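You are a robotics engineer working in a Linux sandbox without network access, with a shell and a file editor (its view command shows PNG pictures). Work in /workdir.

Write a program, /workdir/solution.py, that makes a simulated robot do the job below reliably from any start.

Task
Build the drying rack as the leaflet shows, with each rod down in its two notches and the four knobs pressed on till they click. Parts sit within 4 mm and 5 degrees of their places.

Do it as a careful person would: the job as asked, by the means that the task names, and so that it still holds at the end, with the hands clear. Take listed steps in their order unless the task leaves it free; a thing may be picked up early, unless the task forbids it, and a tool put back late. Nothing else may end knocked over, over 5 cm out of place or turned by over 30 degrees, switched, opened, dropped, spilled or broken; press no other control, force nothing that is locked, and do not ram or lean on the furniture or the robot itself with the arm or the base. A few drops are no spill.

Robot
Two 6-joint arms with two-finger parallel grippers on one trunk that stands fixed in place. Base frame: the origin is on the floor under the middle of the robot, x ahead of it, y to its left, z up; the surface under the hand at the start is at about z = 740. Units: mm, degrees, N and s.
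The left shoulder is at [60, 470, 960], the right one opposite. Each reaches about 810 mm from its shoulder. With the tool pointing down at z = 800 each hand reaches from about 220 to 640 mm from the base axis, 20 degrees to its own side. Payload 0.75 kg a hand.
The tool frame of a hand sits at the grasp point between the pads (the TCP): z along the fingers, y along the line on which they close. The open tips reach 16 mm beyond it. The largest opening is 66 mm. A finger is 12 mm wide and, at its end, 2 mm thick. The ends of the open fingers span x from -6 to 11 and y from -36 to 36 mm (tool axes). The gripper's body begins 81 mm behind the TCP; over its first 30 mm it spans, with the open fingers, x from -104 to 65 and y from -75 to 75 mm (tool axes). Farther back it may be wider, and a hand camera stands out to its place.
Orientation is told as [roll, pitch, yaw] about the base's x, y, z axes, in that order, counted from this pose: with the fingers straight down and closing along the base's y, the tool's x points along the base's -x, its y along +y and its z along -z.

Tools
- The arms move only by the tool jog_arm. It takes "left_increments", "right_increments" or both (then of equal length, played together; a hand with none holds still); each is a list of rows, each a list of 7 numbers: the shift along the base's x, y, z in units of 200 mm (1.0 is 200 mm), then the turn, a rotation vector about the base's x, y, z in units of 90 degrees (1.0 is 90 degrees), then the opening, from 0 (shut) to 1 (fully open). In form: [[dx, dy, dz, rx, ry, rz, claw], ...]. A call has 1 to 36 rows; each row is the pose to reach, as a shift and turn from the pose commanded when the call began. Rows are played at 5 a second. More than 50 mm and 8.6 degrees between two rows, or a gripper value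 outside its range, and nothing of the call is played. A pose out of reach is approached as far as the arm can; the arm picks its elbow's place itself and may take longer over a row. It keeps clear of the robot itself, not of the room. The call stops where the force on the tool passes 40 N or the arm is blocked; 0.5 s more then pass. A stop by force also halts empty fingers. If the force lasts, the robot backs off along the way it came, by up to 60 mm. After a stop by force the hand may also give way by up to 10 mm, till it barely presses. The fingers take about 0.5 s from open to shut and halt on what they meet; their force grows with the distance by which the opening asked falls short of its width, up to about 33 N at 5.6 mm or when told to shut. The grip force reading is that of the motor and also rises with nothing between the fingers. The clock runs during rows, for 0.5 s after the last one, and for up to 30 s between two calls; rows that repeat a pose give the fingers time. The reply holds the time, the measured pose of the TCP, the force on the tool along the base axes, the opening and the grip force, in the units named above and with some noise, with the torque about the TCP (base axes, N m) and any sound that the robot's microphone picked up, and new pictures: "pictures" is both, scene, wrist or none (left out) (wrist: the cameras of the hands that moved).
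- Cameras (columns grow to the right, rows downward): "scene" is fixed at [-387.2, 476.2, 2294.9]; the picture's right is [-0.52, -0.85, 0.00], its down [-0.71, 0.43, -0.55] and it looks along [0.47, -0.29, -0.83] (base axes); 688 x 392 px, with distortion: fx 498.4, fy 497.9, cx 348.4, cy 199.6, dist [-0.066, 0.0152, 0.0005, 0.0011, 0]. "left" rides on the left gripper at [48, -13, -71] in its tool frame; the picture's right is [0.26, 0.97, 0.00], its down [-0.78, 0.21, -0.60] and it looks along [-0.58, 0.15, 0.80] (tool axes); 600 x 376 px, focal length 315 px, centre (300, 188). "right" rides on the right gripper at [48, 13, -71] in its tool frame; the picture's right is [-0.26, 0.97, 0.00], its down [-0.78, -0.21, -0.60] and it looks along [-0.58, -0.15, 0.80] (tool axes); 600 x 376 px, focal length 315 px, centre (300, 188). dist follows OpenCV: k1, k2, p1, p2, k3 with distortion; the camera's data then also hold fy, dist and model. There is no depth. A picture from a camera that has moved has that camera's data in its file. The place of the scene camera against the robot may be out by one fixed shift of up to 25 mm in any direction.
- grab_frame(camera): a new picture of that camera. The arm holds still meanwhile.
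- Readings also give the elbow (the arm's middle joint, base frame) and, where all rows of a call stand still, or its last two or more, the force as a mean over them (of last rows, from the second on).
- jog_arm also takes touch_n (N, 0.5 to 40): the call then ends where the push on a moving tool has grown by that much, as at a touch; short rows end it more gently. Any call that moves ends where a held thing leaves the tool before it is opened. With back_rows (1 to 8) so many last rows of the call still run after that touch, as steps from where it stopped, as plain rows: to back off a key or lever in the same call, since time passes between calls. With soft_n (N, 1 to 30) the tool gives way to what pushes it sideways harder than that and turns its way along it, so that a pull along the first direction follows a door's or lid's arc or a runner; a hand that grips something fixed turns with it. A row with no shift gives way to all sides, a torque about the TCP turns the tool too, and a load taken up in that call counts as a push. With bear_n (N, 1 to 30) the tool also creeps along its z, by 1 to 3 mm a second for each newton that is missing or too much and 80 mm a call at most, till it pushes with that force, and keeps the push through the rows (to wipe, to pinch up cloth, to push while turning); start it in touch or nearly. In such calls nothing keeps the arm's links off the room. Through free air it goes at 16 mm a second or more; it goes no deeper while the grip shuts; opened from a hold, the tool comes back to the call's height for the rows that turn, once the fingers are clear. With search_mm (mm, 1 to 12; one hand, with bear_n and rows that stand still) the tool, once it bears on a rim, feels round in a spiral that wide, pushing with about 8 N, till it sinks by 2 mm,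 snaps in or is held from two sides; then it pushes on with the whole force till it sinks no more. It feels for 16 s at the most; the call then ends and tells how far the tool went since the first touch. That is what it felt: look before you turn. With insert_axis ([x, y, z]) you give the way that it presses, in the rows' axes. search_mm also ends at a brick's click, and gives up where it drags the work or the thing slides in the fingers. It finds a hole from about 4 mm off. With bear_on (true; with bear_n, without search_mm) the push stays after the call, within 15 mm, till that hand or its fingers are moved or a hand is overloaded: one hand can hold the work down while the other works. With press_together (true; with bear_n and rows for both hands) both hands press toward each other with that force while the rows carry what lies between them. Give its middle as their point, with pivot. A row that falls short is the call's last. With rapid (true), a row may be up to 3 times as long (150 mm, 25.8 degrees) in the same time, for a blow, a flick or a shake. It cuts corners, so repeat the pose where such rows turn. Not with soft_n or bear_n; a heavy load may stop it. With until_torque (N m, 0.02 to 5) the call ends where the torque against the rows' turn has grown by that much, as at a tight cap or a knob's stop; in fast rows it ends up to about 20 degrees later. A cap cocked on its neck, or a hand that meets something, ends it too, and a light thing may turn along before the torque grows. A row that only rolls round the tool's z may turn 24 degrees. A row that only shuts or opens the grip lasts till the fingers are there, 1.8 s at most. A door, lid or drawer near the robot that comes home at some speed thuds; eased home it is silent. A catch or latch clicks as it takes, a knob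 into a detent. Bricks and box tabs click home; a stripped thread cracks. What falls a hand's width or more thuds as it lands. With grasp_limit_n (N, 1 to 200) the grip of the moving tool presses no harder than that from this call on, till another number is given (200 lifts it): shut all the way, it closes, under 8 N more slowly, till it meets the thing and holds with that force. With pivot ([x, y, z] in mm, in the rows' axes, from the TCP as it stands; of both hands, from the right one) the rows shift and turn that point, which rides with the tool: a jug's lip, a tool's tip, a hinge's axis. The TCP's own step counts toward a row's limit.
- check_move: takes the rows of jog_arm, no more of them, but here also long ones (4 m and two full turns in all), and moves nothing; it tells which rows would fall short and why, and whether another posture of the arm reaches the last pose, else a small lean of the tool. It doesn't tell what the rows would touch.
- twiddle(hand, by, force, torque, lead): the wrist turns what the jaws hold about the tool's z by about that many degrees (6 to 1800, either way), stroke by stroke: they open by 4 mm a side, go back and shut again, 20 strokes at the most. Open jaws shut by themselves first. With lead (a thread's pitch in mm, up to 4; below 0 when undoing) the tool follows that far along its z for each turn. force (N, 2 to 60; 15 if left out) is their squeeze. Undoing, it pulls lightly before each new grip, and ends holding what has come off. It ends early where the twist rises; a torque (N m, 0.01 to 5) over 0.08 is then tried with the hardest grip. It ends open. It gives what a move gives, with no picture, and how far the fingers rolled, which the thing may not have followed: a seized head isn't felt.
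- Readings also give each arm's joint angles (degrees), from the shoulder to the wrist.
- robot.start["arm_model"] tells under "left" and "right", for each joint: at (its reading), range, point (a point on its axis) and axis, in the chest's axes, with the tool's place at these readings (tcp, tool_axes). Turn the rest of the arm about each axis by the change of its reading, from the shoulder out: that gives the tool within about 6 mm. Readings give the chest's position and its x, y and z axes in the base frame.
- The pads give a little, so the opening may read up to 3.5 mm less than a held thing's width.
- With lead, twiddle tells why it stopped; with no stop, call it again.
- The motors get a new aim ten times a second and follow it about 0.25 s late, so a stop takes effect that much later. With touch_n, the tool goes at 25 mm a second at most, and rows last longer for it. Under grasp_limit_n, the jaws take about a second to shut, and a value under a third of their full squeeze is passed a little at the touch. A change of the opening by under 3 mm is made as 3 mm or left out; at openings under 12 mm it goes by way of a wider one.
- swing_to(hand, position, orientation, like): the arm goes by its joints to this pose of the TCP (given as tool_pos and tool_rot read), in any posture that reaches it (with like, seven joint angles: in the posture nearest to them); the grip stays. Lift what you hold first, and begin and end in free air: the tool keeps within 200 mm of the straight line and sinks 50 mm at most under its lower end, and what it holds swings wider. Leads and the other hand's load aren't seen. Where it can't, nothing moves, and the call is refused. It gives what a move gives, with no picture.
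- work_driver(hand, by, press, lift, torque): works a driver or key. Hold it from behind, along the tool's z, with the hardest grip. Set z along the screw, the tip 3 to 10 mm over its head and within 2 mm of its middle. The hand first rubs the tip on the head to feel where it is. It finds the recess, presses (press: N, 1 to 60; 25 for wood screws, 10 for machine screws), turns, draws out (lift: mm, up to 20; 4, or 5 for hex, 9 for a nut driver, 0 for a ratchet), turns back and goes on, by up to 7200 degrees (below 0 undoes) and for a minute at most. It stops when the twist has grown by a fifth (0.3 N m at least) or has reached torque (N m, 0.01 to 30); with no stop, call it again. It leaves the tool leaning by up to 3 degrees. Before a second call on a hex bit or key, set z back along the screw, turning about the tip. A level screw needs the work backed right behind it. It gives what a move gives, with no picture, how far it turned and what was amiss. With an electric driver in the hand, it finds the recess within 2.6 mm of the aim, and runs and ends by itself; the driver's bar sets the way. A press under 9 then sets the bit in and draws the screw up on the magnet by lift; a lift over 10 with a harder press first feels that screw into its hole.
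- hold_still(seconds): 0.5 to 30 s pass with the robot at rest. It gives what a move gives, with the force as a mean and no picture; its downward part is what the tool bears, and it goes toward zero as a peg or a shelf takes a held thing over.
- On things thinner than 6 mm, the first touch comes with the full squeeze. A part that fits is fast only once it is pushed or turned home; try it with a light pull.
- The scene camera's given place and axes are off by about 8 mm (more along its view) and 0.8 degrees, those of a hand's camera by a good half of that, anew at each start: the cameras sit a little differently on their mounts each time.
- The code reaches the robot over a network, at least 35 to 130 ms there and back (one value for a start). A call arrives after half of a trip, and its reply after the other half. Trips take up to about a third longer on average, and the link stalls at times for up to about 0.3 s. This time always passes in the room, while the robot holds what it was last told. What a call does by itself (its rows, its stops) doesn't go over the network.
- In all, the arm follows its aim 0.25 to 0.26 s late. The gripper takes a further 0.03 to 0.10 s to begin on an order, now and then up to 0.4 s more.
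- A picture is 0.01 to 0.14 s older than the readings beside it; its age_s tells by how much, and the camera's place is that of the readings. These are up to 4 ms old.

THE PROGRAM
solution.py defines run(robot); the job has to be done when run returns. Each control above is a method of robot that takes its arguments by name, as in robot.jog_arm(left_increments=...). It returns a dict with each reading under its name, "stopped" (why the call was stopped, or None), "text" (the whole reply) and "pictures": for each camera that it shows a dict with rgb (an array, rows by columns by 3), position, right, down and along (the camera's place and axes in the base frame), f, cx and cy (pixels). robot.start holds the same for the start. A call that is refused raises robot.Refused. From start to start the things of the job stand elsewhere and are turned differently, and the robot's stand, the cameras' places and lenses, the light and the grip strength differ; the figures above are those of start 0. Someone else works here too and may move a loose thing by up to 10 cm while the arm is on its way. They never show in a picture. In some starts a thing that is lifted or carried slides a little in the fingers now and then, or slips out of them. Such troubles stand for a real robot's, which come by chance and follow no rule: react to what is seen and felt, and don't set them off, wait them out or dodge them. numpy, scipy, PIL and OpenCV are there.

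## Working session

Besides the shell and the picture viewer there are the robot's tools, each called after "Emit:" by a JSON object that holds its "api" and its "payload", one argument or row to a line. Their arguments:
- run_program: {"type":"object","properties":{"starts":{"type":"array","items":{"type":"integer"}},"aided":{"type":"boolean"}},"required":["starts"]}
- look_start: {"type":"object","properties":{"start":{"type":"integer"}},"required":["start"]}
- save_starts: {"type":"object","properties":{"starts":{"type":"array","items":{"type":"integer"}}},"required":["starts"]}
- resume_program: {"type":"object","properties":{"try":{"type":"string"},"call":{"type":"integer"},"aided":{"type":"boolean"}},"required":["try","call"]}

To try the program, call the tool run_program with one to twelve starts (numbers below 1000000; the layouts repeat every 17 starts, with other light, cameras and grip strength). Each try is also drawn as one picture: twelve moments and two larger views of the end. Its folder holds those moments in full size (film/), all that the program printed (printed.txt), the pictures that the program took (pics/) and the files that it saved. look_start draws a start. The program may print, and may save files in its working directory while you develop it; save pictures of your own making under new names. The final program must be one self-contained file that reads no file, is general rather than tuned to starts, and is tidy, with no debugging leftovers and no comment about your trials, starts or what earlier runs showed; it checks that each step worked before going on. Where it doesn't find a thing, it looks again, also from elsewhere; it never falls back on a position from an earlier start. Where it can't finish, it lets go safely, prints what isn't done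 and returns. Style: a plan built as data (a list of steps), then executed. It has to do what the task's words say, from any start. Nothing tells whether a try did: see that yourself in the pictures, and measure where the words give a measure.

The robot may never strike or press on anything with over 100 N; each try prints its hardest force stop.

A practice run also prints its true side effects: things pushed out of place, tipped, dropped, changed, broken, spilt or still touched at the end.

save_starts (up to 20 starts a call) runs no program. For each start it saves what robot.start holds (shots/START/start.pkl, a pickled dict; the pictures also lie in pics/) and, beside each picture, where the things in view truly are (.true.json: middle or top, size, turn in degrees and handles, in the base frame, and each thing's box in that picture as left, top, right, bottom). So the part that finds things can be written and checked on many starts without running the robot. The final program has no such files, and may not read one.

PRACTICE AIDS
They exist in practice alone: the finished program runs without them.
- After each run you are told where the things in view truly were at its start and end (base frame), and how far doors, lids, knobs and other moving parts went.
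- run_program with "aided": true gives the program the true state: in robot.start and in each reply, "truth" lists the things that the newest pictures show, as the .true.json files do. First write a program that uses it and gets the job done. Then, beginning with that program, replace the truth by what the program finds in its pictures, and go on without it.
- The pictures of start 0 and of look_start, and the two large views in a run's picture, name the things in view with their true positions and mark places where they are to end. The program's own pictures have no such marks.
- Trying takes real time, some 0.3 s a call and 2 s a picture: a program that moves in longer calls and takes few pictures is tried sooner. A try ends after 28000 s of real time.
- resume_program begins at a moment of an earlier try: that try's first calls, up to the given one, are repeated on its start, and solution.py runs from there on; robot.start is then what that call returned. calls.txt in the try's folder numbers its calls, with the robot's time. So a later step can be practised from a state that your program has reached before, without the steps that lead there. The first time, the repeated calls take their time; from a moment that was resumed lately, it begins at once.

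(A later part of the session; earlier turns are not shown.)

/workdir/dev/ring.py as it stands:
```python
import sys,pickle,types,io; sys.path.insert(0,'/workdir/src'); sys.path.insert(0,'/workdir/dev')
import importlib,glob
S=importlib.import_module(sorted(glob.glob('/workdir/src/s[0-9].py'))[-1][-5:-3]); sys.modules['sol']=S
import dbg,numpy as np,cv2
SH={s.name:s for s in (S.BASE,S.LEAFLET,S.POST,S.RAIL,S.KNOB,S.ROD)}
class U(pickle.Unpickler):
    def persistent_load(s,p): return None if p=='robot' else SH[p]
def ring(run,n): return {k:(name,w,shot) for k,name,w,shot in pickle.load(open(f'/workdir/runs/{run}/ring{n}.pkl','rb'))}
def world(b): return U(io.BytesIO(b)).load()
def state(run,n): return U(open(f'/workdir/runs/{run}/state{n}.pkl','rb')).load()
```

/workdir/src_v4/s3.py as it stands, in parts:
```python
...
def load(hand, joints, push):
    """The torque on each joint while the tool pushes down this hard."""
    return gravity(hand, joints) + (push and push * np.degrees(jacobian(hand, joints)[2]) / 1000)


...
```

```bash
cd /workdir; cat src/s8.py
```

```text
from s7 import *


# ---------------------------------------------------------------- handling the parts

# How deep a part goes in, the hardest push on it, and how near to its seat it may be let go.
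Fitting = namedtuple("Fitting", "depth push slack")
FITTINGS = {POST: Fitting(22.0, 24.0, 2.8), RAIL: Fitting(30.0, 18.0, 2.8),
            KNOB: Fitting(10.0, 54.0, 6.5), ROD: Fitting(9.0, 3.0, 2.8)}
HARDEST_PUSH = 33.0
HOVER = 16.0


def alike(shape, frame):
    """All the frames in which a part fills the same seat."""
    frames = spun(shape, frame)
    if shape in (RAIL, ROD):
        frames = np.concatenate([frames, frames @ turned((Z if shape is RAIL else Y) * 180)])
    return frames


def aligned(shape, frame, seat):
    """The frame that fills the seat and is turned least from the part's present one."""
    if not shape.round:
        return min(alike(shape, seat), key=lambda goal: norm(step_to(frame, goal)[3:]))
    axis = seat[:3, 2] * (np.sign(seat[:3, 2] @ frame[:3, 2]) if shape is ROD else 1)
    return pose(origin(seat), turn(turn_between(frame[:3, 2], axis)) @ frame[:3, :3])


class Handler:
    """Picks parts up, passes them between the hands and lets them down."""

    def __init__(self, world, planner, driver, scout):
        self.world, self.planner, self.driver, self.scout = world, planner, driver, scout
        self.unseen = 0

    def in_hand(self):
        return next(filter(None, map(self.world.held, HANDS)), None)

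    def lose(self, part, how):
        self.world.forget(part)
        raise Mishap(f"the {part.shape.name} {how}")

    def take(self, hand, part, choice):
        """Grips a part, from the table or from the other hand, and checks that it is held."""
        world, driver, arm = self.world, self.driver, self.world.arms[hand]
        giver = part.parent.hand if isinstance(part.parent, Arm) else None
        grip = inverse(world.frame(part)) @ choice.tool
        driver.set_gap(hand, open_gap(part.shape))
        self.scout.reach(hand, nearest_posture(hand, backed(choice.tool, BACK_OFF), choice.joints))
        world.loosen(part, spread(0.5, 0.4))
        for distance in (14.0, 0.0):
            if self.scout.look(hand)[1].get(part, 1.0) < 0.45:
                if giver:
                    raise Mishap(f"the {part.shape.name} has shifted in the fingers")
                self.lose(part, "is not where it was")
            driver.slide(hand, backed(world.frame(part) @ grip, distance), 10.0 if distance else 4.0)
            driver.settle(hand, backed(world.frame(part) @ grip, distance), [PAD], *(
                (2.5, 4.0) if distance else (1.4, 1.4)))
        driver.set_gap(hand, 0)
        if abs(arm.gap - 2 * part.shape.radius + 1.5) > 3.5:
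            driver.set_gap(hand, open_gap(part.shape))
            if giver:
                raise Mishap(f"the {part.shape.name} is not between the fingers")
            self.lose(part, "is not between the fingers")
        world.attach(part, arm)
        world.loosen(part, spread((0.7, 1.5, 0.7), (2, 1.5, 2)))
        self.centre_between_pads(part)
        if giver:
            driver.set_gap(giver, open_gap(part.shape))
            driver.slide(giver, backed(driver.tool(giver), BACK_OFF))
        else:
            driver.slide(hand, shifted(driver.tool(hand), Z * RISE))
        self.check_grip(hand)

    def centre_between_pads(self, part):
        axis = part.frame[:3, :3] @ part.shape.axis
        held_at = origin(part.frame) + axis * (axis @ (PAD - origin(part.frame)))
        square = swung(part.frame, turn_between(axis, axis * [1, 0, 1]), held_at)
        arm = lever(origin(part.frame) - held_at)
        self.world.assume(part, shifted(square, -Y * held_at[1]), arm @ spread((30, 0.4, 30), (1, 30, 1)) @ arm.T)

    def holds(self, hand):
        part = self.world.held(hand)
        return part is not None and self.world.arms[hand].gap > 2 * part.shape.radius - 5

    def feel_grip(self, hand):
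        if self.world.held(hand) and not self.holds(hand):
            self.lose(self.world.held(hand), "has slipped out")

    def check_grip(self, hand):
        """Makes sure that the part is still in the hand, and measures how it sits there."""
        world, part = self.world, self.world.held(hand)
        self.feel_grip(hand)
        world.loosen(part, world.play(part) / 30)
        self.scout.look(hand)

    def available(self, shape):
        """The loose parts of a shape, looked for if there are none; those astray come first."""
        world = self.world
        for slopes in ((65, 85), (45, 60)):
            if not world.loose(shape):
                self.scout.survey(slopes, astray=True)
        if not world.loose(shape):
            raise Mishap(f"no {shape.name} is to be found")
        return sorted(world.loose(shape), key=lambda part: not part.astray)

    def options(self, parts, prospects):
        """The ways to pick one of these parts up: what is astray first, then the roomy and cheap ways."""
        groups = [[part for part in parts if part.astray == astray] for astray in (True, False)]
        for group, margin in itertools.product(groups, (1.5, -1.5)):
            options = []
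            for part, picker in itertools.product(group, HANDS):
                choices = self.planner.pickups(picker, part, margin)
                costs = choices.cost + prospects[picker] + norm(origin(part.frame) - SHOULDER[picker]) / 1000
                options += [(part, picker, grip, Choice(costs[grip], choices.tool[grip], choices.joints[grip]))
                            for grip in cheapest(costs, 24 // len(group))]
            yield from sorted(options, key=lambda option: option[3].cost)[:30]

    def pick_up(self, parts, hand, prospects, direct):
        """Takes the part, by the hand and grip, that promises the easiest way to its place."""
        for part, picker, grip, choice in self.options(parts, prospects):
            if part.shape is KNOB and not part.studied:
                self.scout.study(part)
                self.scout.look_for_lost()
                return
            passed = picker != hand or direct[grip] > prospects[hand][grip]
            if self.planner.way_out(picker, part, choice) and (not passed or self.planner.meeting(
                    picker, part, GRIPS[part.shape].tool[grip], prospects[OTHER[picker]])):
                self.scout.rest(OTHER[picker])
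                self.take(picker, part, choice)
                return
        self.lose(parts[0], "lies where no hand can get hold of it")

    def hand_over(self, part, prospects):
        """Passes a held part to the other hand, in the air."""
        giver = part.parent.hand
        taker = OTHER[giver]
        meeting = self.planner.meeting(giver, part, inverse(part.frame), prospects[taker])
        if meeting is None:
            self.set_down(part)
            raise Mishap(f"the {part.shape.name} cannot be passed on from this grip")
        self.scout.reach(giver, meeting.giver_joints)
        self.check_grip(giver)
        if part.shape is not KNOB:
            self.watch(part, points_along(part.shape, self.world.frame(part)), 1)
        meeting = self.planner.meeting(giver, part, inverse(part.frame), prospects[taker],
                                       self.world.frame(part)[None], margin=15.0)
        if meeting:
            self.take(taker, part, meeting.choice)
            self.scout.rest(giver)

    def fetch(self, shape, hand, goals):
        """Gets a part into the hand, gripped so that it can be left at one of the goal frames."""
        for _ in range(10):
            part = self.in_hand()
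            if part is None:
                parts = self.available(shape)
                self.pick_up(parts, hand, *self.planner.prospects(hand, parts[0], goals))
            elif part.shape is not shape:
                self.set_down(part)
            elif part.parent.hand == hand and np.isfinite(self.planner.delivery(part, goals).cost):
                return part
            else:
                self.hand_over(part, self.planner.prospects(hand, part, goals)[0])
        raise Mishap(f"no {shape.name} could be brought to the {hand} hand")

    def carry(self, part, goals, height):
        """Brings a held part to this height over the best of the goal frames; gives that one."""
        hand, choice = part.parent.hand, self.planner.delivery(part, goals)
        if not np.isfinite(choice.cost):
            raise Mishap(f"the {part.shape.name} cannot be left there with this grip")
        goal = choice.tool @ part.frame
        self.scout.reach(hand, nearest_posture(hand, shifted(choice.tool, Z * (height + 4)), choice.joints))
        return goal

    def watch(self, part, targets, count, drop=0.0):
        """Has the free hand look at these points till the held part matches so many times in a row."""
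        hand, keep_clear, matched = part.parent.hand, [], 0
        lowered = shifted(self.driver.tool(hand), -Z * drop)
        for tool in (lowered, backed(lowered, BACK_OFF)) if drop else ():
            posture = nearest_posture(hand, tool, self.world.arms[hand].posture())
            centres, radii = arm_balls(hand, posture, self.planner.carried(hand))
            keep_clear.append((hand, balls(centres[0], radii), pose()))
        for _, matches in self.scout.views(OTHER[hand], targets, (150, 200, 260, 330), (20, 32, 45, 60),
                                           count + 4, 25.0, keep_clear):
            self.feel_grip(hand)
            if part in matches:
                matched = matched + 1 if matches[part] > 0.62 else 0
            if matched == count:
                self.unseen = 0
                return
        self.unseen += 1
        raise Mishap(f"the other hand does not make out the {part.shape.name}")

    def lower(self, hand, goal, fitting):
        """Takes the tool down to a frame in short steps, harder where it sticks; gives the height left."""
        driver, clicks = self.driver, self.driver.clicks
        push, guided, left = 0.0, False, np.inf

        def height():
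            return origin(driver.tool(hand) - goal)[2]

        for _ in range(26):
            before = height()
            if not guided and before < fitting.depth - 4:
                guided, goal = True, shifted(goal, origin(driver.tool(hand) - goal) * [1, 1, 0])
            step = np.clip(before + 0.5, 0.5, 2.0 if push else 9.0 if guided else 5.0)
            driver.slide(hand, shifted(goal, Z * (before - step)), 2.5, push)
            self.feel_grip(hand)
            left = min(left, height())
            if driver.clicks > clicks or driver.force[hand] > HARDEST_PUSH:
                break
            if before - height() < 0.3 * step or left < 0.5:
                home = left < 1.5 and fitting is not FITTINGS[KNOB]
                if push >= (min(fitting.push, 6) if home or left > fitting.depth - 2 else fitting.push):
                    break
                push = min(push + (6 if driver.force[hand] < 22 else 3), fitting.push)
        driver.slide(hand, shifted(driver.tool(hand), Z * (left - height())))
        return left

    def let_go(self, hand, shape):
        world, driver, part = self.world, self.driver, self.world.held(hand)
        driver.set_gap(hand, open_gap(shape))
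        world.shake(world.arms[hand], 0.5, 1.5)
        if part:
            world.attach(part, None)
            world.loosen(part, spread(2, 3))
        driver.slide(hand, backed(driver.tool(hand), BACK_OFF), 8.0)

    def press(self, hand, knob, seat):
        """Presses a knob that sits loose on its tenon down with the shut fingertips."""
        world, driver = self.world, self.driver
        leans = np.array([pose(Z * KNOB.length / 2, turn(Y * lean) @ TOOL_DOWN) for lean in range(-45, 46, 15)])
        tools = (spun(KNOB, seat)[:, None] @ leans @ pose((-3.4, 0, -TIP))).reshape(-1, 4, 4)
        scene = Scene(self.planner.obstacles(hand, other_arm=False, without=[knob]))
        costs, joints = self.planner.rate(hand, tools, 0.0, scene, rise=RISE)
        best = np.argmin(costs + 6 * tools[:, 2, 2])
        if not np.isfinite(costs[best]):
            raise Mishap("the top of the knob is out of reach")
        grip = inverse(world.frame(knob)) @ shifted(tools[best], origin(world.frame(knob) - seat))
        driver.set_gap(hand, open_gap(KNOB))
        self.scout.reach(hand, nearest_posture(hand, shifted(tools[best], Z * RISE), joints[best]))
        self.scout.look(hand)
        driver.set_gap(hand, 0)
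        over = shifted(world.frame(knob) @ grip, Z * 5)
        driver.slide(hand, over, 5.0)
        driver.settle(hand, over, [PAD], 1.5, 2.0)
        self.lower(hand, shifted(over, Z * origin(tools[best] - over)[2]), FITTINGS[KNOB])
        driver.slide(hand, shifted(driver.tool(hand), Z * RISE))
        driver.set_gap(hand, open_gap(KNOB))

    def set_down(self, part):
        """Lays a held part on a free spot of the table."""
        world, hand, shape = self.world, part.parent.hand, part.shape
        scene = Scene(self.planner.obstacles(hand, other_arm=False))
        goals = []
        for x, y, yaw, rest in itertools.product(range(320, 560, 70), range(200, 530, 40), (0, 90, 180, 270),
                                                 shape.rests[:2 if shape is KNOB else 4]):
            frame = pose((x, SIDE[hand] * y, TABLE + shape.radius), turn(Z * yaw) @ rest)
            own = part_balls(shape, frame)
            if (scene.distance(own[:, :3], 50) > 45).all():
                goals.append(spun(shape, shifted(frame, Z * BOARD))[::2])
        if not goals:
            raise Mishap("there is no free place on the table")
        goal = self.carry(part, np.concatenate(goals), HOVER)
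        self.lower(hand, shifted(goal, -Z * (BOARD + 1)) @ inverse(part.frame), Fitting(0.0, 3.0, 0.0))
        self.let_go(hand, shape)
        self.unseen, part.studied = 0, False
        if self.scout.look(hand)[1].get(part, 0) < 0.6:
            self.lose(part, "has not stayed where it was laid")

    def get_clear(self, hand):
        """Frees a hand after a mishap: it opens if it is empty, and draws back from what is near."""
        world, driver, planner = self.world, self.driver, self.planner
        arm, part = world.arms[hand], world.held(hand)
        if driver.aim[hand] is None and abs(arm.joints[4]) > 5:
            driver.swing(hand, arm.joints)
        if not part and driver.claw[hand] == 0:
            driver.set_gap(hand, min(arm.gap + GRIP_ROOM, FULL_GAP))
        tool, scene = driver.tool(hand), Scene(planner.obstacles(hand))
        ways = np.array([tool, shifted(tool, Z * RISE) if part else backed(tool, BACK_OFF)])
        joints = [nearest_posture(hand, way, arm.posture()) for way in ways]
        here, there = clearance(hand, joints, planner.carried(hand), scene)
        if here < 15 and there > here - 1:
            driver.slide(hand, ways[1], 5.0)
```

```bash
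cd /workdir; cat src/s6.py src/s7.py
```

```text
from s5 import *


# ---------------------------------------------------------------- driving the robot

# A joint comes to rest off its aim: by its give under load, and by a dead band of friction.
GIVE = np.array([0.16, 0.16, 0.14, 0.6, 0.3, 0.6])
BAND, BAND_PER_LOAD = np.array([0.11, 0.15, 0.12, 0.15, 0.2, 0.15]), np.array([0, 0.09, 0.09, 0, 0, 0])
SCATTER = 0.13
JOINT_SETS = np.array(list(itertools.product((0.0, 1.0), repeat=6)))


class Driver:
    """Moves the arms to true poses, making up for their errors, and takes the pictures."""

    def __init__(self, robot, world, planner):
        self.robot, self.world, self.planner = robot, world, planner
        self.aim = dict.fromkeys(HANDS)
        self.claw = dict.fromkeys(HANDS, 1.0)
        self.push = dict.fromkeys(HANDS, 0.0)
        self.force = dict.fromkeys(HANDS, 0.0)
        self.clicks = 0
        self.take_in(robot.start)

    def call(self, control, **arguments):
        try:
            reply = getattr(self.robot, control)(**arguments)
        except self.robot.Refused as refusal:
            raise Mishap(f"{control} was refused: {refusal}") from None
        self.clicks += bool(re.search(r"heard.*(snap|click)", reply.get("text", "")))
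        if "time_s" in reply:
            self.take_in(reply)
        return reply

    def take_in(self, reply):
        """Reads the joints, and refines them by the tool's pose, which is told more finely."""
        for hand, arm in self.world.arms.items():
            joints = np.array(reply[f"{hand}_joint angles"])[READ_JOINTS] * self.signs(hand)
            rotation = Rotation.from_euler("xyz", reply[f"{hand}_tool_rot"], degrees=True).as_matrix()
            miss = step_to(tool_at(hand, joints), pose(reply[f"{hand}_tool_pos"], rotation @ TOOL_DOWN))
            rates = jacobian(hand, joints)
            joints += np.linalg.solve(rates.T @ rates + 0.5 * np.eye(6), rates.T @ miss)
            self.world.read(arm, joints, reply[f"{hand}_finger_gap"], self.push[hand])
            self.force[hand] = norm(reply[f"{hand}_contact_force"])

    @staticmethod
    def signs(hand):
        return np.array([-SIDE[hand], 1, 1, -SIDE[hand], 1, -SIDE[hand]])

    def tool(self, hand):
        return self.world.frame(self.world.arms[hand])

    def look(self, name):
        """Takes a picture and learns from it; gives it and how well each body matched."""
        picture = self.world.develop(name, self.call("grab_frame", camera=name)["pictures"][name])
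        matches = self.world.see(name, picture)
        if name in HANDS and self.world.arms[name].gap > FULL_GAP - 3:
            self.planner.lenses[name] = picture
        return picture, matches

    def check(self, hand, reply):
        if reply["stopped"]:
            self.aim[hand], self.push[hand] = None, 0.0
            self.take_in(reply)
            raise Mishap(f"the {hand} arm was stopped: {reply['stopped']}")

    def swing(self, hand, joints):
        """Sends the arm to these readings; after that its aim is known."""
        aim = joints - GIVE * gravity(hand, joints)
        tool = tool_at(hand, aim)
        angles = Rotation.from_matrix(tool[:3, :3] @ TOOL_DOWN).as_euler("xyz", degrees=True)
        reply = self.call("swing_to", hand=hand, position=origin(tool).tolist(), orientation=angles.tolist(),
                          like=np.insert(aim * self.signs(hand), 2, 0).tolist())
        self.aim[hand] = aim
        self.check(hand, reply)

    def present_aim(self, hand):
        return self.world.arms[hand].joints if self.aim[hand] is None else self.aim[hand]

    def play(self, hand, aims):
        """Sends these aims of the joints as rows, with more between them where needed."""
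        rows = [self.present_aim(hand)]
        for aim in aims:
            step = step_to(tool_at(hand, rows[-1]), tool_at(hand, aim))
            count = int(max(norm(step[:3]) / 44, norm(step[3:]) / 7.8)) + 1
            rows += list(np.linspace(rows[-1], aim, count + 1)[1:])
        for first in range(0, len(rows) - 1, 36):
            batch = np.array(rows[first:first + 37])
            start, *tools = tool_at(hand, batch)
            steps = [step_to(start, tool) / [200, 200, 200, 90, 90, 90] for tool in tools]
            reply = self.call("jog_arm", pictures="none",
                              **{f"{hand}_increments": [[*step.tolist(), self.claw[hand]] for step in steps]})
            self.check(hand, reply)
            if np.abs(self.world.arms[hand].joints - batch[-1]).max() > 4 + self.push[hand] / 3:
                self.aim[hand] = None
                return
        if self.aim[hand] is not None:
            self.aim[hand] = rows[-1]

    def follow(self, hand, path, push=0.0):
        """Takes the joints through these true postures, pushing down this hard at the end."""
        arm = self.world.arms[hand]
        pushes = np.linspace(self.push[hand], push, len(path) + 1)[1:]
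        readings = np.array([arm.joints] + [arm.reading_for(*state) for state in zip(path, pushes)])
        idle = (np.ptp(readings, axis=0) < [0.025, 0.025, 0.03, 0.06, 0.06, 0.12]) & (push == self.push[hand] == 0)
        slack = self.present_aim(hand) - arm.joints + GIVE * arm.load
        aims = []
        for before, joints, force in zip(readings, readings[1:], pushes):
            torque = load(hand, joints, force)
            band = BAND + BAND_PER_LOAD * np.abs(torque)
            moving = (np.abs(joints - before) > 0.004) & ~idle
            slack = np.where(moving, np.sign(joints - before) * band, np.clip(slack, -band - 0.3, band + 0.3))
            aims.append(joints - GIVE * torque + slack)
        self.push[hand] = push
        self.play(hand, aims + aims[-1:] * 2)

    def travel(self, hand, goal, margin=16.0):
        """Goes to a true posture by a free route; tells whether there was one."""
        arm = self.world.arms[hand]
        for _ in range(4):
            if self.aim[hand] is None and abs(arm.joints[4]) > 5:
                self.swing(hand, arm.joints)
            route = self.planner.route(hand, goal, margin)
            if route is None:
                return False
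            path, last = [], arm.posture()
            for posture in route:
                tools = tool_at(hand, np.linspace(last, posture, 9))
                steps = np.array([step_to(a, b) for a, b in zip(tools, tools[1:])])
                count = max(np.linalg.norm(steps[:, :3], axis=1).sum() / 36, np.abs(posture - last).max() / 9,
                            np.linalg.norm(steps[:, 3:], axis=1).sum() / 7)
                path += list(np.linspace(last, posture, int(count) + 2)[1:])
                last = posture
            self.follow(hand, path)
            if self.aim[hand] is not None:
                return True
        raise Mishap(f"the {hand} arm does not get where it is sent")

    def slide(self, hand, goal, pace=10.0, push=0.0):
        """Takes the tool straight to this frame, by this many mm a row."""
        arm = self.world.arms[hand]
        start = tool_at(hand, arm.posture())
        step = step_to(self.tool(hand), goal)
        count = int(max(norm(step[:3]) / pace, norm(step[3:]) / 3, abs(push - self.push[hand]) / 3)) + 1
        path = [arm.posture()]
        for share in np.arange(1, count + 1) / count:
            path.append(nearest_posture(hand, nudge(start, share * step), path[-1]))
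        if np.abs(np.diff(path, axis=0)).max() > 25:
            raise Mishap(f"the {hand} wrist would have to flip over")
        self.follow(hand, path[1:], push)

    def settle(self, hand, goal, points, across, upright):
        """Corrects the tool till these points of it are this near to where the goal frame has them.

        Each joint that moves comes to rest a little off, so it moves as few as will do."""
        arm = self.world.arms[hand]
        for _ in range(6):
            tool = self.tool(hand)
            miss, step = place(goal, points) - place(tool, points), step_to(tool, goal)
            if (np.linalg.norm(miss[:, :2], axis=1).max() < across and np.abs(miss[:, 2]).max() < upright
                    and norm(step[3:]) < 1.5):
                return
            weights = np.vstack([np.diag([1, 1, across / upright]) @ lever(tool[:3, :3] @ point)[:3]
                                 for point in points] + [np.eye(6)[3:] * across])
            rates = weights @ jacobian(hand, arm.posture()) * JOINT_SETS[1:, None]
            moves = np.linalg.pinv(rates) @ weights @ step
            left = np.einsum("nij,nj->ni", rates, moves) - weights @ step
            best = ((left ** 2).sum(1) + SCATTER ** 2 * (rates ** 2).sum((1, 2))).argmin()
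            self.follow(hand, [arm.posture() + np.clip(moves[best], -3, 3)])

    def set_gap(self, hand, gap):
        """Opens the fingers to this gap, or shuts them hard with 0."""
        if abs(gap / FULL_GAP - self.claw[hand]) > 0.01:
            self.claw[hand] = float(gap / FULL_GAP)
            self.play(hand, [self.present_aim(hand)] * 3)
from s6 import *


# ---------------------------------------------------------------- looking round

RACK_TOP = TABLE + 180


class Scout:
    """Decides where the hands look, to find things or to measure them."""

    def __init__(self, world, planner, driver):
        self.world, self.planner, self.driver = world, planner, driver

    def rest(self, hand):
        if np.abs(self.world.arms[hand].posture() - REST).max() > 8:
            return self.driver.travel(hand, REST) or self.driver.travel(hand, REST, 6.0)
        return True

    def rest_both(self, first="left"):
        if not all([self.rest(hand) for hand in (first, OTHER[first])]) and not all(map(self.rest, HANDS)):
            raise Mishap("an arm has no free way back")

    def reach(self, hand, posture, margin=16.0):
        """Goes to a posture, after moving the other arm aside if that is in the way."""
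        if not self.driver.travel(hand, posture, margin):
            if self.world.held(OTHER[hand]) is None:
                self.rest(OTHER[hand])
            if not self.driver.travel(hand, posture, margin / 2):
                raise Mishap(f"the {hand} arm has no free way")

    def check_base(self):
        """Makes sure, by the scene camera, that the base stands where it did."""
        picture, matches = self.driver.look("scene")
        if matches.get(self.world.base, 1) < 0.5:
            self.world.find_base(picture)
            raise Mishap("the base is not where it was")

    def look(self, hand):
        picture, matches = self.driver.look(hand)
        if matches.get(self.world.base, 1) < 0.4:
            self.check_base()
        return picture, matches

    def views(self, hand, targets, distances, slopes, count, margin=25.0, keep_clear=()):
        """Looks at these points from up to so many sides, and yields each look."""
        earlier = []
        self.driver.set_gap(hand, FULL_GAP)
        for _ in range(count + 2):
            posture = self.planner.viewpoint(hand, np.array(targets), distances, slopes, earlier,
                                             margin, keep_clear)
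            if posture is None or count == 0:
                return
            earlier.append((tool_at(hand, posture) @ self.world.cameras[hand].frame, posture))
            if self.driver.travel(hand, posture, min(margin, 40.0) - 8):
                count -= 1
                yield self.look(hand)

    def nearer_hand(self, point):
        return min(HANDS, key=lambda hand: norm(point - SHOULDER[hand]))

    def get_bearings(self):
        """Finds the base and the leaflet, and measures both arms' errors against the base."""
        world, driver = self.world, self.driver
        for waist in (0, 35, -35):
            for hand in HANDS:
                driver.swing(hand, REST + [SIDE[hand] * waist, 0, 0, 0, 0, 0])
                driver.look(hand)
            picture = driver.look("scene")[0]
            if world.base.frame is None and world.find_base(picture):
                picture = driver.look("scene")[0]
            if world.leaflet.frame is None:
                world.find_leaflet(picture)
            if world.base.frame is not None and world.leaflet.frame is not None:
                break
        if world.base.frame is None:
            raise Mishap("the rack's base is not to be seen")
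        for hand in HANDS:
            matched = 0
            for distances, margin, count in (((330, 400), 70.0, 2), ((230, 300, 380), 45.0, 6)):
                corners = [place(world.base.frame, at + Z * BASE.TOP) for at in BASE.SOCKETS.values()]
                targets = corners + list((corners + origin(world.base.frame) + Z * BASE.TOP) / 2)
                for _, matches in self.views(hand, targets, distances, (35, 50, 65, 80), count, margin):
                    matched += matches.get(world.base, 0) > 0.7
            self.rest(hand)
            if matched < 3 or hand in world.backdrops:
                raise Mishap(f"the {hand} camera does not make out the base")
        self.check_base()

    def lost(self):
        return [shape for shape in PARTS
                if any(part.shape is shape and part.frame is None for part in self.world.parts)]

    def adopt(self, found, astray):
        """Gives lost parts the places that were found; one that is astray must stand a closer look."""
        for shape, frame in found:
            part = next((part for part in self.world.parts if part.shape is shape and part.frame is None), None)
            if part:
                self.world.put(part, frame, spread(2, 6 if shape is KNOB else 1.5))
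                if astray:
                    self.study(part)
                part.last_seen, part.astray = None, astray

    def survey(self, slopes=(65, 85), first="left", astray=False):
        """Looks over the whole table for the lost parts."""
        for hand in (first, OTHER[first]):
            if self.world.held(hand) or not self.lost():
                continue
            self.rest(OTHER[hand])
            pictures = []
            for x, y in ((310, 100), (490, 100), (660, 100), (680, 290), (500, 290), (310, 290),
                         (310, 480), (490, 480), (660, 480)):
                targets = [(x + dx, SIDE[hand] * y + dy, TABLE + 20) for dx in (-95, 0, 95) for dy in (-95, 0, 95)]
                pictures += [picture for picture, _ in self.views(hand, targets, (290, 350), slopes, 1, 40.0)]
            low, high = WORK_AREA.copy()
            (low if hand == "left" else high)[1] = -150 * SIDE[hand]
            self.adopt(self.world.find_parts(self.lost(), pictures, low, high), astray)
            self.rest(hand)

    def look_round(self, shape, spot, level, radius=130.0):
        """Looks for a lost part round a spot, on the table or on top of the rack."""
        centre = np.r_[spot[:2], level + 20]
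        hand = self.nearer_hand(centre)
        hand = OTHER[hand] if self.world.held(hand) else hand
        targets = [centre] + [centre + 0.8 * radius * heading(a) for a in range(0, 360, 45)]
        pictures = [picture for picture, _ in self.views(hand, targets, (260, 330), (40, 55, 70, 85), 4, 35.0)]
        self.adopt(self.world.find_parts([shape], pictures, centre - 2 * radius, centre + 2 * radius, level), True)
        self.rest(hand)

    def look_for_lost(self):
        """Looks for each newly lost part round its last place, and then everywhere."""
        for part in self.world.parts:
            if part.frame is None and part.last_seen is not None:
                spot = part.last_seen
                over_rack = spot[2] > RACK_TOP and norm((spot - origin(self.world.base.frame))[:2]) < 250
                for level in (RACK_TOP, TABLE) if over_rack and part.shape is ROD else (TABLE,):
                    if part.shape in self.lost():
                        self.look_round(part.shape, spot, level)
                self.survey(first=self.nearer_hand(spot), astray=True)
                part.last_seen = None

    def study(self, part):
        """Looks at a loose part from close by, to tell how it lies; forgets it if it is not there."""
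        world, shape, centre = self.world, part.shape, origin(part.frame)
        hand = self.nearer_hand(centre)
        hand = OTHER[hand] if world.held(hand) else hand
        self.rest(OTHER[hand])
        if shape is KNOB:
            targets, distances = [centre + 14 * heading(a) + 5 * Z for a in (0, 120, 240)], (135, 170, 220)
        else:
            targets, distances = points_along(shape, part.frame), (200, 250, 310)
        world.put(part, part.frame, spread(2, 8 if shape is KNOB else 2))
        pictures = [picture for picture, _ in self.views(hand, targets, distances, (35, 50, 65), 2)]
        part.studied = True
        if pictures:
            support, _, frame = world.try_part(shape, part.frame, pictures, part)
            world.put(part, frame, spread(1, 3 if shape is KNOB else 1))
            if support < 0.55:
                world.forget(part)
```

```bash
cd /workdir; cat dev/hooks.py; cat dev/lean.py; cat dev/p.sh; python3 dev/lean.py runs/018_start109 runs/018_start116 runs/018_start106 2>&1 | tail -70
```

```text
# ======== practice hooks
import sys,time,pickle,os,faulthandler,traceback,io,types,collections
sys.path.insert(0,'/workdir/dev')
import dbg
CONFIG={'last':None,'resume':None,'limit':3000}
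_S=types.SimpleNamespace(**{k:v for k,v in globals().items()})
_m=types.ModuleType('sol'); sys.modules['sol']=_m
for _k,_v in list(globals().items()):
    if isinstance(_v,type) and _v.__module__==__name__: _v.__module__='sol'; setattr(_m,_k,_v)
_G={'n':0,'t0':time.time(),'log':None,'sim':0,'ring':collections.deque(maxlen=10),'truth':collections.deque(maxlen=12),'robot':0.}
_SH={s.name:s for s in (BASE,LEAFLET,POST,RAIL,KNOB,ROD)}
def L(*a):
    if _G['log'] is None: _G['log']=open('dev.txt','w')
    print(f"[{_G['n']} {time.time()-_G['t0']:.0f}s]",*a,file=_G['log'],flush=True)
class _P(pickle.Pickler):
    def persistent_id(s,o):
        if any(o is v for v in _SH.values()): return o.name
        if o is _G.get('rob'): return 'robot'
class _U(pickle.Unpickler):
    def persistent_load(s,p): return _G.get('rob') if p=='robot' else _SH[p]
def _dumps(o): b=io.BytesIO(); _P(b).dump(o); return b.getvalue()
def _load(f): return _U(open(f,'rb')).load()
def _f(v): return np.array2string(np.asarray(v,float),precision=1,suppress_small=True,max_line_width=200)
def _wrap(cls,name,before=None,after=None):
    f=getattr(cls,name)
    def g(s,*a,**k):
        c=before(s,*a,**k) if before else None; t=time.time(); r=f(s,*a,**k)
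        if after: after(s,r,time.time()-t,*a,**k)
        return r
    setattr(cls,name,g)
def _call(s,r,dt,control,**k):
    _G['n']+=1; _G['robot']+=dt
    if time.time()-_G['t0']>CONFIG['limit']-60: raise SystemError('time limit')
    if control=='grab_frame' and r.get('truth'):
        T=r['truth']; _G['truth'].append((_G['n'],T['things'] if isinstance(T,dict) else T))
    if control=='grab_frame': _G['ring'].append((_G['n'],k['camera'],_dumps(s.world),r['pictures'][k['camera']])); return
    _G['sim']=r['time_s']; _G['last']=r; h=k.get('hand') or ('left' if 'left_increments' in k else 'right')
    extra=[l for l in r['text'].split('\n') if "joints allow" not in l and not l.startswith(("left_","right_",'chest','time_s','stops so far'))]
    L(f"  {control[:3]} {h[0]} {len(k.get(h+'_increments',[]))}r",_f(origin(s.tool(h))),'F',_f(r[h+'_contact_force']),'gap',r[h+'_finger_gap'],f'push {s.push[h]:.0f}' if s.push[h] else '',*extra)
_wrap(Driver,'call',None,_call)
def _play0(s,h,aims): _G['j0']=(s.world.arms[h].joints.copy(),None if s.aim[h] is None else s.aim[h].copy(),_G['sim'])
def _play1(s,r,dt,h,aims):
    with open('joints.pkl','ab') as f: pickle.dump((_G['n'],h,_G['j0'],np.array(aims),s.world.arms[h].joints.copy(),s.push[h],bool(s.world.held(h)),_G['sim'],dt,_G['last'][h+'_contact_force']),f)
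_wrap(Driver,'play',_play0,_play1)
def _look(s,r,dt,name):
    pic,m=r; w=s.world; txt=' '.join(f'{b.shape.name[:3]}{w.bodies.index(b)-7}:{v:.2f}' for b,v in m.items())
    L(f'  look {name}',txt)
    for h in HANDS:
        p=w.held(h)
        if p in m: L('    held',_f(origin(p.frame)),_f(p.frame[:3,:3]@p.shape.axis*57.3),'sd vs base',_f(np.sqrt(w.uncertainty(p,w.base).diagonal())))
    os.makedirs('ov',exist_ok=True); cv2.imwrite(f"ov/{_G['n']:04d}.jpg",dbg.overlay(_S,w,pic,f"{_G['n']} {name[0]} {txt}"),[1,88])
_wrap(Driver,'look',None,_look)
_wrap(Driver,'travel',None,lambda s,r,dt,h,g,*a: L(f' travel {h} {r}',_f(g),'err',_f(s.world.arms[h].posture()-g),f'{dt:.1f}s'))
_wrap(Driver,'settle',None,lambda s,r,dt,h,g,pts,*a: L(f' settle {h} miss',_f((place(g,pts)-place(s.tool(h),pts)).ravel()),_f(step_to(s.tool(h),g)[3:])))
def _dumpfind(w,shapes,pics,low,high,level=TABLE):
    if _G['n']<90 and not CONFIG['resume']: return
    ps=[dict(rgb=cv2.imencode('.png',p.rgb)[1],frame=p.frame,focal=p.focal,centre=p.centre,free=cv2.imencode('.png',p.free)[1],hiding=p.hiding,scene=p.scene) for p in pics]
    open(f"find{_G['n']}.pkl",'wb').write(_dumps((w,shapes,ps,low,high,level,_G['truth'])))
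def _found(s,r,dt,shapes,*a):
    L(f' found {dt:.1f}s',*[f"| {sh.name} {_f(origin(f))} {_f(f[:3,:3]@sh.axis*10)}" for sh,f in r][:20])
    try:
        known=[origin(s.frame(p)) for p in s.known()]; seen={}
        for n,T in _G['truth']:
            for t in T:
                if any(sh.name in t['name'] for sh in shapes) and 'centre' in t and min(norm(k-t['centre']) for k in known)>8: seen[tuple(t['centre'])]=f"| {n}: {t['centre']} y{t.get('yaw')} t{t.get('tilt')}"
        if _G['n']>=90 or CONFIG['resume']: L('   TRUTH',*list(seen.values())[-4:])
    except Exception as e: L('truth?',repr(e))
_wrap(World,'find_parts',_dumpfind,_found)
_call0=Driver.call
def _dropcall(s,control,**k):
    st=_G.get('step'); plan=_G.get('drops',{})
    if control=='jog_arm' and st in plan:
        h='left' if 'left_increments' in k else 'right'; rows=k[h+'_increments']; held=[x for x in HANDS if s.world.held(x)]
        if held and len(rows)>=10 and s.claw[held[0]]==0 and _G['rnd'].rand()<(0.55 if held[0]==h else 0.12):
            del plan[st]; g=held[0]; L('FORCED DROP',g,s.world.held(g).shape.name)
            if g==h:
                n=_G['rnd'].randint(3,len(rows)-3); rows=[list(r) for r in rows[:n+2]]
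                for r in rows[n:]: r[6]=0.7
                _call0(s,control,**{**k,h+'_increments':rows})
            else: _call0(s,control,pictures='none',**{g+'_increments':[[0]*6+[0.7]]*3})
            r=_call0(s,control,pictures='none',**{g+'_increments':[[0]*7]*4}); r['stopped']='forced drop'; s.aim[g]=None; return r
    return _call0(s,control,**k)
Driver.call=_dropcall
_wrap(World,'forget',lambda s,p: L(' FORGET',p.shape.name,s.bodies.index(p)-7))
_wrap(Handler,'take',lambda s,h,p,c: L(f'TAKE {h} {p.shape.name}{s.world.bodies.index(p)-7} cost {c.cost:.1f} q',_f(c.joints),'part',_f(origin(s.world.frame(p))),_f(s.world.frame(p)[:3,2]*10)))
_wrap(Handler,'lower',lambda s,h,g,f: L('LOWER',_f(step_to(g,s.driver.tool(h))),'goal',_f(origin(g))),lambda s,r,dt,h,g,f: L(f'LOWERED left {r:.1f}',_f(step_to(g,s.driver.tool(h)))))
_wrap(Handler,'press',lambda s,*a: L('PRESS'))
_wrap(Handler,'set_down',lambda s,*a: L('SETDOWN'))
_wrap(Builder,'misfit',None,lambda s,r,dt,st,p: L(f'MISFIT {p.shape.name} {r:.1f}'))
_wrap(Planner,'meeting',None,lambda s,r,dt,*a,**k: L(f' meeting {dt:.1f}s',*((f'{r.cost:.1f}',_f(r.giver_joints),_f(r.choice.joints),_f(origin(r.choice.tool))) if r else [None])))
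_wrap(Scout,'study',None,lambda s,r,dt,k: L('STUDIED',k.shape.name,*((_f(origin(k.frame)),_f(k.frame[:3,:3]@k.shape.axis*10)) if k.frame is not None else ['GONE'])))
def _init(s,*a):
    Exception.__init__(s,*a); L('MISHAP',*a); print(_G['n'],end=' ')
    pickle.dump(list(_G['ring']),open(f"ring{_G['n']}.pkl",'wb'))
Mishap.__init__=_init
def _save(b):
    lens={h:(p.rgb,p.tones,p.classes,p.hiding,p.scene) for h,p in b.planner.lenses.items()}
    for p in b.planner.lenses.values(): p.rgb=p.tones=p.classes=p.hiding=p.scene=None
    open(f"state{_G['n']}.pkl",'wb').write(_dumps(b))
    for h,p in b.planner.lenses.items(): p.rgb,p.tones,p.classes,p.hiding,p.scene=lens[h]
def _report(b):
    w=b.world
    for (sh,spot),p in list(b.fitted.items())[-1:]:
        f=inverse(w.base.frame)@w.frame(p); L('   fitted',sh.name,spot,_f(origin(f)),_f(f[:3,:3]@sh.axis*57.3))
def _step(s,st):
    _G['b']=s; _G['step']=PLAN.index(st); _save(s); L('STEP',PLAN.index(st),describe(st),'base',s.world.base.frame is not None and _f(origin(s.world.base.frame)),f"sim {_G['sim']:.0f} robot {_G['robot']:.0f}s")
    if CONFIG['last'] is not None and PLAN.index(st)>CONFIG['last']: raise SystemError('last step')
_wrap(Builder,'carry_out',_step,lambda s,r,dt,st:_report(s))
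_run=run
def run(robot):
    global Builder
    exec(CONFIG.get('code',''),globals())
    faulthandler.dump_traceback_later(CONFIG['limit'],exit=True,file=open('watchdog.txt','w')); _G['rob']=robot; _G['t0']=time.time()
    _G['rnd']=R=np.random.RandomState(int(abs(sum(robot.start['left_tool_pos'])*1e3+sum(robot.start['left_joint angles'])*77))%10**8+CONFIG.get('seed',0))
    _G['drops']=dict.fromkeys(eval(CONFIG.get('drops','[]'))); L('DROPS',list(_G['drops']))
    try:
        if CONFIG['resume']:
            b=_load(CONFIG['resume']); _G['n']=int(CONFIG['resume'].split('state')[-1][:-4]); b.driver.take_in(robot.start); Builder=lambda robot: b
        _run(robot)
    except Exception:
        L(traceback.format_exc()); print(traceback.format_exc()[-300:])
    print('calls',_G['n'],'real',round(time.time()-_G['t0']),'robot',round(_G['robot']),'sim',_G['sim'])
    faulthandler.cancel_dump_traceback_later()
import sys,glob,re; sys.path.insert(0,'/workdir/dev')
from ring import *
for run in sys.argv[1:]:
    ns=sorted(int(re.findall(r'state(\d+)',f)[0]) for f in glob.glob(f'/workdir/runs/{run}/state*.pkl')); out=[]; last=None
    for n in ns:
        b=state(run,n); w=b.world
        if not b.fitted: continue
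        tips=[]
        for c in S.CORNERS:
            p=b.fitted.get((S.POST,c))
            if p: t=S.place(S.inverse(w.base.frame)@w.frame(p),S.Z*75)[:2]-S.BASE.SOCKETS[c][:2]; tips.append(f'{t[0]:.0f},{t[1]:.0f}'.replace('-0','0'))
        rails=[f"{S.origin(S.inverse(w.base.frame)@w.frame(b.fitted[S.RAIL,s]))[1]-130*s:.1f}" for s in (-1,1) if (S.RAIL,s) in b.fitted]
        k=len(b.fitted)
        if k>=4 and k!=last: out.append(f"{n}({k}) "+' '.join(tips)+' | '+' '.join(rails))
        last=k
    print(run); print('\n'.join('   '+o for o in out))
#!/bin/bash
awk -v a=$2 -v b=$3 '{n=substr($1,2)+0} /^\[/ && n>=a && n<=b' /workdir/runs/$1/dev.txt | cut -c1-${4:-130}
runs/018_start109

runs/018_start116

runs/018_start106
```

```bash
cd /workdir; python3 dev/lean.py 018_start109 018_start116 018_start106 2>&1 | tail -70; dev/p.sh 018_start109 700 724 150
```

```text
018_start109
   258(4) 0,0 -1,0 0,1 0,0 | 
   307(5) 0,0 -1,0 0,0 0,-1 | 0.9
   345(6) 0,0 -1,0 0,0 0,-1 | 0.8 0.1
   403(7) 0,0 0,0 0,0 0,-1 | 0.3 0.1
   457(8) 0,0 0,0 0,0 0,-1 | 0.4 0.0
   501(9) 1,0 0,0 0,0 0,0 | 0.3 -0.0
   625(10) 1,0 0,0 0,0 1,0 | 0.1 -0.3
   659(11) 1,0 0,0 0,0 1,0 | 0.2 -0.2
   691(12) 1,0 0,0 0,0 1,0 | 0.2 -0.2
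   722(13) 0,0 0,0 0,0 1,0 | -2.2 -0.2
   753(14) 0,0 0,0 0,0 1,0 | -1.8 -0.3
   794(15) 0,0 0,0 0,0 1,0 | -2.3 -0.2
018_start116
   308(4) 0,0 0,0 0,0 0,0 | 
   357(5) 0,0 0,0 0,0 0,0 | -0.1
   391(6) 0,0 0,0 0,0 0,0 | -0.0 -0.8
   448(7) 0,0 0,0 0,0 0,0 | 0.0 -1.1
   502(8) 1,0 1,0 0,0 0,0 | 0.0 -1.0
   540(9) 1,0 1,0 0,0 0,0 | -0.0 -0.9
   578(10) 1,0 0,0 0,0 0,0 | -0.0 -0.9
   613(11) 1,0 0,0 0,0 1,0 | -0.0 0.4
   644(12) 1,0 0,0 0,0 1,0 | -0.2 0.1
   739(13) 1,-4 0,-4 0,0 0,0 | -6.7 0.8
   821(14) 1,-4 0,-5 0,0 0,0 | -5.3 0.6
   924(15) 1,-4 0,-5 0,0 0,0 | -3.7 0.2
018_start106
   269(4) 0,0 0,0 0,0 0,-1 | 
   325(5) 0,0 0,0 0,0 0,0 | 0.2
   359(6) 0,0 0,0 0,0 0,0 | 0.2 0.5
   432(7) 0,0 4,3 0,-1 0,0 | 0.4 0.1
   483(8) 0,0 0,0 0,0 0,0 | 0.2 0.2
   522(9) 0,0 0,0 0,0 0,0 | 0.1 0.0
   561(10) 0,0 0,0 0,0 0,0 | 0.1 -0.1
   662(11) 1,-1 0,0 0,0 0,0 | -0.7 -0.1
   713(12) 1,-2 0,0 0,0 0,0 | -1.3 -0.1
   749(13) 1,-2 0,0 0,0 0,0 | -1.4 -0.1
   787(14) 1,-2 0,0 0,0 0,0 | -1.5 -0.2
   821(15) 1,-2 0,0 0,0 0,0 | -1.5 -0.1
[700 1596s]   look right rod10:1.00 rod12:1.00 rod14:1.00
[700 1596s]     held [ 4.4  0.1 10.9] [-57.3  -0.1   0.1] sd vs base [1.3 0.3 1.  1.  1.8 0.5]
[701 1597s]   look scene bas-2:0.80 lea-1:1.00
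[702 1603s]   jog r 22r [366.9 -85.4 971.8] F [-2.1 -2.6 -1. ] gap 10.5 
[702 1603s]  travel right True [ 56.   21.7  78.1 -12.5  72.1 -31.8] err [ 0.3  0.1 -0.1 -0.1  0.3  0. ] 6.1s
[703 1604s]   look right bas-2:1.00 rai5:1.00 rod11:0.83 rod13:0.99 rod14:1.00
[703 1604s]     held [ 4.4  0.1 10.7] [-57.3  -0.1   0.5] sd vs base [0.5 1.5 1.  1.7 1.  0.9]
[704 1609s]   jog l 20r [ 437.9   46.6 1029.7] F [-4.   2.1  0.5] gap 65.5 
[704 1609s]  travel left True [-27.9  37.3  71.  -81.2  81.4 -79.2] err [-0.2 -0.   0.1  0.1 -0.1  0.2] 5.4s
[705 1610s]   look left bas-2:0.99 pos0:0.94 pos1:0.96 pos2:0.97 pos3:0.89 rai4:0.87 rai5:0.88 kno6:0.57 kno9:0.99 rod11:0.93 rod13:0.97 rod14:0.74
[705 1610s]     held [ 2.4 -0.  11.7] [-57.3  -0.   -0.1] sd vs base [0.2 0.3 0.2 0.1 1.  0.1]
[706 1616s]   jog l 20r [249.9  23.2 994.9] F [-0.3 -0.7  1.8] gap 65.5 
[706 1616s]  travel left True [ -75.7   10.4  132.5  -27.3  -53.5 -115.9] err [-0.   0.3 -0.1  0.1 -0.1 -0.1] 5.7s
[707 1616s]   look left bas-2:0.96 lea-1:0.83 pos0:0.91 pos1:0.93 pos3:0.91 rai4:0.87 rai5:0.76 kno7:1.00 rod10:0.80 rod13:0.97 rod14:0.98
[707 1616s]     held [ 2.4 -0.  11.4] [-57.3  -0.   -0.1] sd vs base [0.2 0.2 0.1 0.1 1.  0.1]
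[708 1618s]   jog r 5r [368.2 -88.5 961.8] F [3.5 3.9 0.1] gap 10.5 
[709 1620s]   jog r 5r [368.2 -88.8 955.7] F [ 0.  -1.1  0.7] gap 10.5 
[710 1621s]   look left bas-2:0.96 lea-1:0.57 pos0:0.90 pos1:0.90 pos3:1.00 rai4:0.92 rai5:0.80 kno7:1.00 rod10:0.89 rod11:0.75 rod13:0.93 rod14:0.82
[710 1621s]     held [ 2.5 -0.  11.4] [-57.3  -0.   -0.1] sd vs base [0.3 0.3 0.2 0.1 1.  0.1]
[710 1621s] LOWER [-0.3 -0.  11.5 -0.1 -0.   0.1] goal [368.4 -88.9 943.9]
[711 1623s]   jog r 5r [368.5 -88.2 951. ] F [0.8 0.5 1.4] gap 10.5 
[712 1625s]   jog r 5r [368.9 -87.8 946.8] F [0.3 2.  1.2] gap 10.5 
[713 1628s]   jog r 4r [370.3 -87.7 943.8] F [0.3 1.  5.5] gap 10.5 
[714 1633s]   jog r 4r [368.6 -88.2 943.6] F [1.5 1.7 1.4] gap 10.5 push 3
[715 1636s]   jog r 4r [368.6 -88.5 943.7] F [ 2.6  3.2 -0.6] gap 10.5 
[715 1636s] LOWERED left -0.4 [ 0.1  0.5 -0.2 -0.2  0.1  0.1]
[716 1636s]   look left bas-2:0.97 lea-1:0.70 pos0:0.96 pos1:0.87 pos3:0.96 rai4:0.88 rai5:0.79 kno7:1.00 rod10:0.87 rod11:0.79 rod13:0.90 rod14:0.97
[716 1636s]     held [ 2.5 -0.1 10.6] [-57.3   0.1  -0.4] sd vs base [0.5 0.2 0.3 0.2 1.1 0.2]
[717 1637s]   jog r 3r [368.6 -88.6 943.9] F [ 2.3  4.6 -0.4] gap 25.6 
[718 1639s]   jog r 8r [357.6 -88.5 987. ] F [-0.5 -0.3 -2.1] gap 25.6 
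[719 1639s]   look left bas-2:0.98 lea-1:0.80 pos0:0.88 pos1:0.90 pos3:0.91 rai4:0.86 rai5:0.81 kno7:1.00 rod10:0.80 rod11:0.95 rod13:0.96 rod14:0.99
[720 1640s]   look right bas-2:0.94 pos1:0.91 rai5:0.98 rod11:1.00 rod13:1.00 rod14:0.93
[720 1640s] MISFIT rod 0.9
[721 1645s]   jog l 29r [ 331.7  471.2 1094.9] F [ 0.  -0.1 -1.3] gap 65.5 
[721 1645s]  travel left True [  0. -28. 112.   0.  78.   0.] err [ 0.3 -0.2  0.  -0.  -0.1  0.2] 4.8s
[722 1648s]   jog r 16r [ 331.7 -469.7 1093.1] F [3.1 0.  1. ] gap 25.6 
[722 1648s]  travel right True [  0. -28. 112.   0.  78.   0.] err [-0.  -0.   0.2  0.1 -0.2 -0.2] 2.7s
[722 1648s]    fitted rod 0.0 [  0.2  -0.9 193.1] [-0.1 57.3 -0.1]
[722 1648s] STEP 15 fit the rod at -32.0 base [371.5 -90.4 739.9] sim 1302 robot 1496s
[723 1648s]   look scene bas-2:0.78 lea-1:1.00
[723 1649s] TAKE right rod12 cost 0.4 q [ 23.1  23.5 121.4   0.   35.1  23.5] part [ 375.2 -333.9  754.6] [10.  -0.1 -0. ]
[724 1651s]   jog r 12r [ 378.6 -335.   811. ] F [ 0.4 -0.7  1.4] gap 25.6 
[724 1651s]  travel right True [ 23.1  16.5 120.6   0.   43.   23.5] err [-0.1 -0.2  0.3 -0.1 -0.4 -0.2] 2.7s
```

```bash
cd /workdir; dev/p.sh 018_start109 676 699 140; python3 - <<'E'
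import json,glob
f=sorted(glob.glob('shots/*/pics/*scene*.true.json'))[0]; d=json.load(open(f)); T=d['things'] if isinstance(d,dict) else d
print([t for t in T if 'rail' in t['name'] or 'base' in t['name']][:2])
E
```

```text
[676 1550s]   jog r 6r [400.6 -85.8 961.2] F [0.8 0.  1.3] gap 10.5 
[677 1551s]   jog r 5r [400.6 -85.8 955.6] F [0.2 0.  1.1] gap 10.5 
[678 1552s]   look left bas-2:0.96 pos0:0.89 pos1:1.00 pos2:1.00 pos3:1.00 rai4:0.84 rai5:0.84 kno7:1.00 kno8:1.00 rod11:0.82 rod13:0.98
[678 1552s]     held [ 3.8 -0.  11.3] [-57.3   0.1  -0. ] sd vs base [0.3 0.2 0.3 0.1 1.  0.1]
[678 1552s] LOWER [ 0.   0.4 11.9 -0.  -0.  -0.1] goal [400.7 -86.1 943.5]
[679 1553s]   jog r 5r [401.  -86.  950.1] F [-0.4  1.3  1.8] gap 10.5 
[680 1555s]   jog r 5r [401.1 -85.9 945.5] F [-0.1 -0.2  1.7] gap 10.5 
[681 1558s]   jog r 3r [401.8 -85.4 943.4] F [-0.5  1.2  3.9] gap 10.7 
[682 1564s]   jog r 4r [402.  -86.4 943.2] F [-0.4 -1.3  8.2] gap 10.7 push 3
[683 1568s]   jog r 4r [401.3 -87.2 943.2] F [ 1.8  2.2 -0.6] gap 10.5 
[683 1568s] LOWERED left -0.3 [ 0.6 -1.2 -0.3 -0.3  0.1  0.2]
[684 1569s]   look left bas-2:0.97 pos0:0.91 pos1:1.00 pos2:0.97 pos3:1.00 rai4:0.32 rai5:0.86 kno7:1.00 kno8:1.00 rod11:0.91 rod13:0.94
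[684 1569s]     held [ 3.8 -0.  10.2] [-57.3   0.2  -0.7] sd vs base [0.4 0.7 0.4 0.5 1.1 0.5]
[685 1571s]   jog r 3r [401.5 -87.5 943.5] F [ 0.8  1.8 -0.4] gap 25.6 
[686 1573s]   jog r 8r [391.1 -87.1 987.2] F [-0.1  0.1 -0.8] gap 25.6 
[687 1573s]   look left bas-2:0.97 pos0:0.77 pos1:1.00 pos2:1.00 pos3:1.00 rai4:0.25 rai5:0.85 kno7:1.00 kno8:1.00 rod11:0.95 rod13:0.96
[688 1574s]   look right bas-2:0.95 pos1:0.97 rai5:0.86 kno9:1.00 rod11:1.00 rod13:1.00
[688 1574s] MISFIT rod 0.9
[689 1580s]   jog l 36r [ 331.2  469.2 1094.5] F [ 2.  -0.4  1.2] gap 65.5 
[690 1581s]   jog l 2r [ 330.8  469.  1094. ] F [ 2.3 -0.4  0.6] gap 65.5 
[690 1581s]  travel left True [  0. -28. 112.   0.  78.   0.] err [-0.3 -0.2  0.2  0.1 -0.1 -0.3] 6.9s
[691 1584s]   jog r 15r [ 331.4 -470.3 1094.9] F [ 1.6 -0.4  1. ] gap 25.6 
[691 1584s]  travel right True [  0. -28. 112.   0.  78.   0.] err [-0.2  0.  -0.2  0.2  0.3 -0.3] 2.7s
[691 1584s]    fitted rod 32.0 [ 32.   -0.4 192.9] [ 0.1 57.3 -0.3]
[691 1584s] STEP 14 fit the rod at 0.0 base [371.5 -90.9 739.9] sim 1252 robot 1434s
[692 1585s]   look scene bas-2:0.81 lea-1:1.00
[692 1585s] TAKE right rod14 cost 0.4 q [ 16.1  21.6 125.    0.   33.4  16.5] part [ 374.4 -378.1  755.2] [10.  -0.1 -0. ]
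[693 1587s]   jog r 11r [ 379.6 -377.2  811.7] F [-0.1 -0.4 -0.2] gap 25.6 
[693 1587s]  travel right True [ 16.1  14.3 124.1   0.   41.6  16.5] err [ 0.1  0.3 -0.4 -0.1  0.   0.1] 2.2s
[694 1588s]   look right rod10:1.00 rod12:1.00 rod14:1.00
[695 1589s]   jog r 6r [ 379.  -377.4  780.5] F [0.  0.3 1.3] gap 25.6 
[695 1589s]  settle right miss [-1.2 -0.5  0.2] [0.  0.  0.1]
[696 1589s]   look right rod10:1.00 rod12:1.00 rod14:1.00
[697 1591s]   jog r 6r [ 378.4 -377.5  766. ] F [-0.2  0.3  0.9] gap 25.6 
[697 1591s]  settle right miss [-0.6 -0.5  0.5] [ 0.  -0.1  0.2]
[698 1593s]   jog r 3r [ 378.8 -377.5  765.8] F [1.3 1.1 6.2] gap 10.5 
[699 1596s]   jog r 7r [ 379.4 -377.7  804.8] F [-0.4  0.2 -2.9] gap 10.5 
[{'name': 'rack base', 'centre': [397.0, -33.0, 760.0], 'size': [300.0, 216.0, 40.0], 'yaw': -90.0, 'tilt': 0, 'foot_top_z': [740.0, 780.0], 'box': [313, 183, 415, 261]}, {'name': 'notched rail', 'centre': [485.0, 275.0, 758.0], 'size': [20.0, 208.0, 20.0], 'yaw': 0.0, 'tilt': 0, 'foot_top_z': [748.0, 768.0], 'box': [248, 221, 304, 254]}]
```

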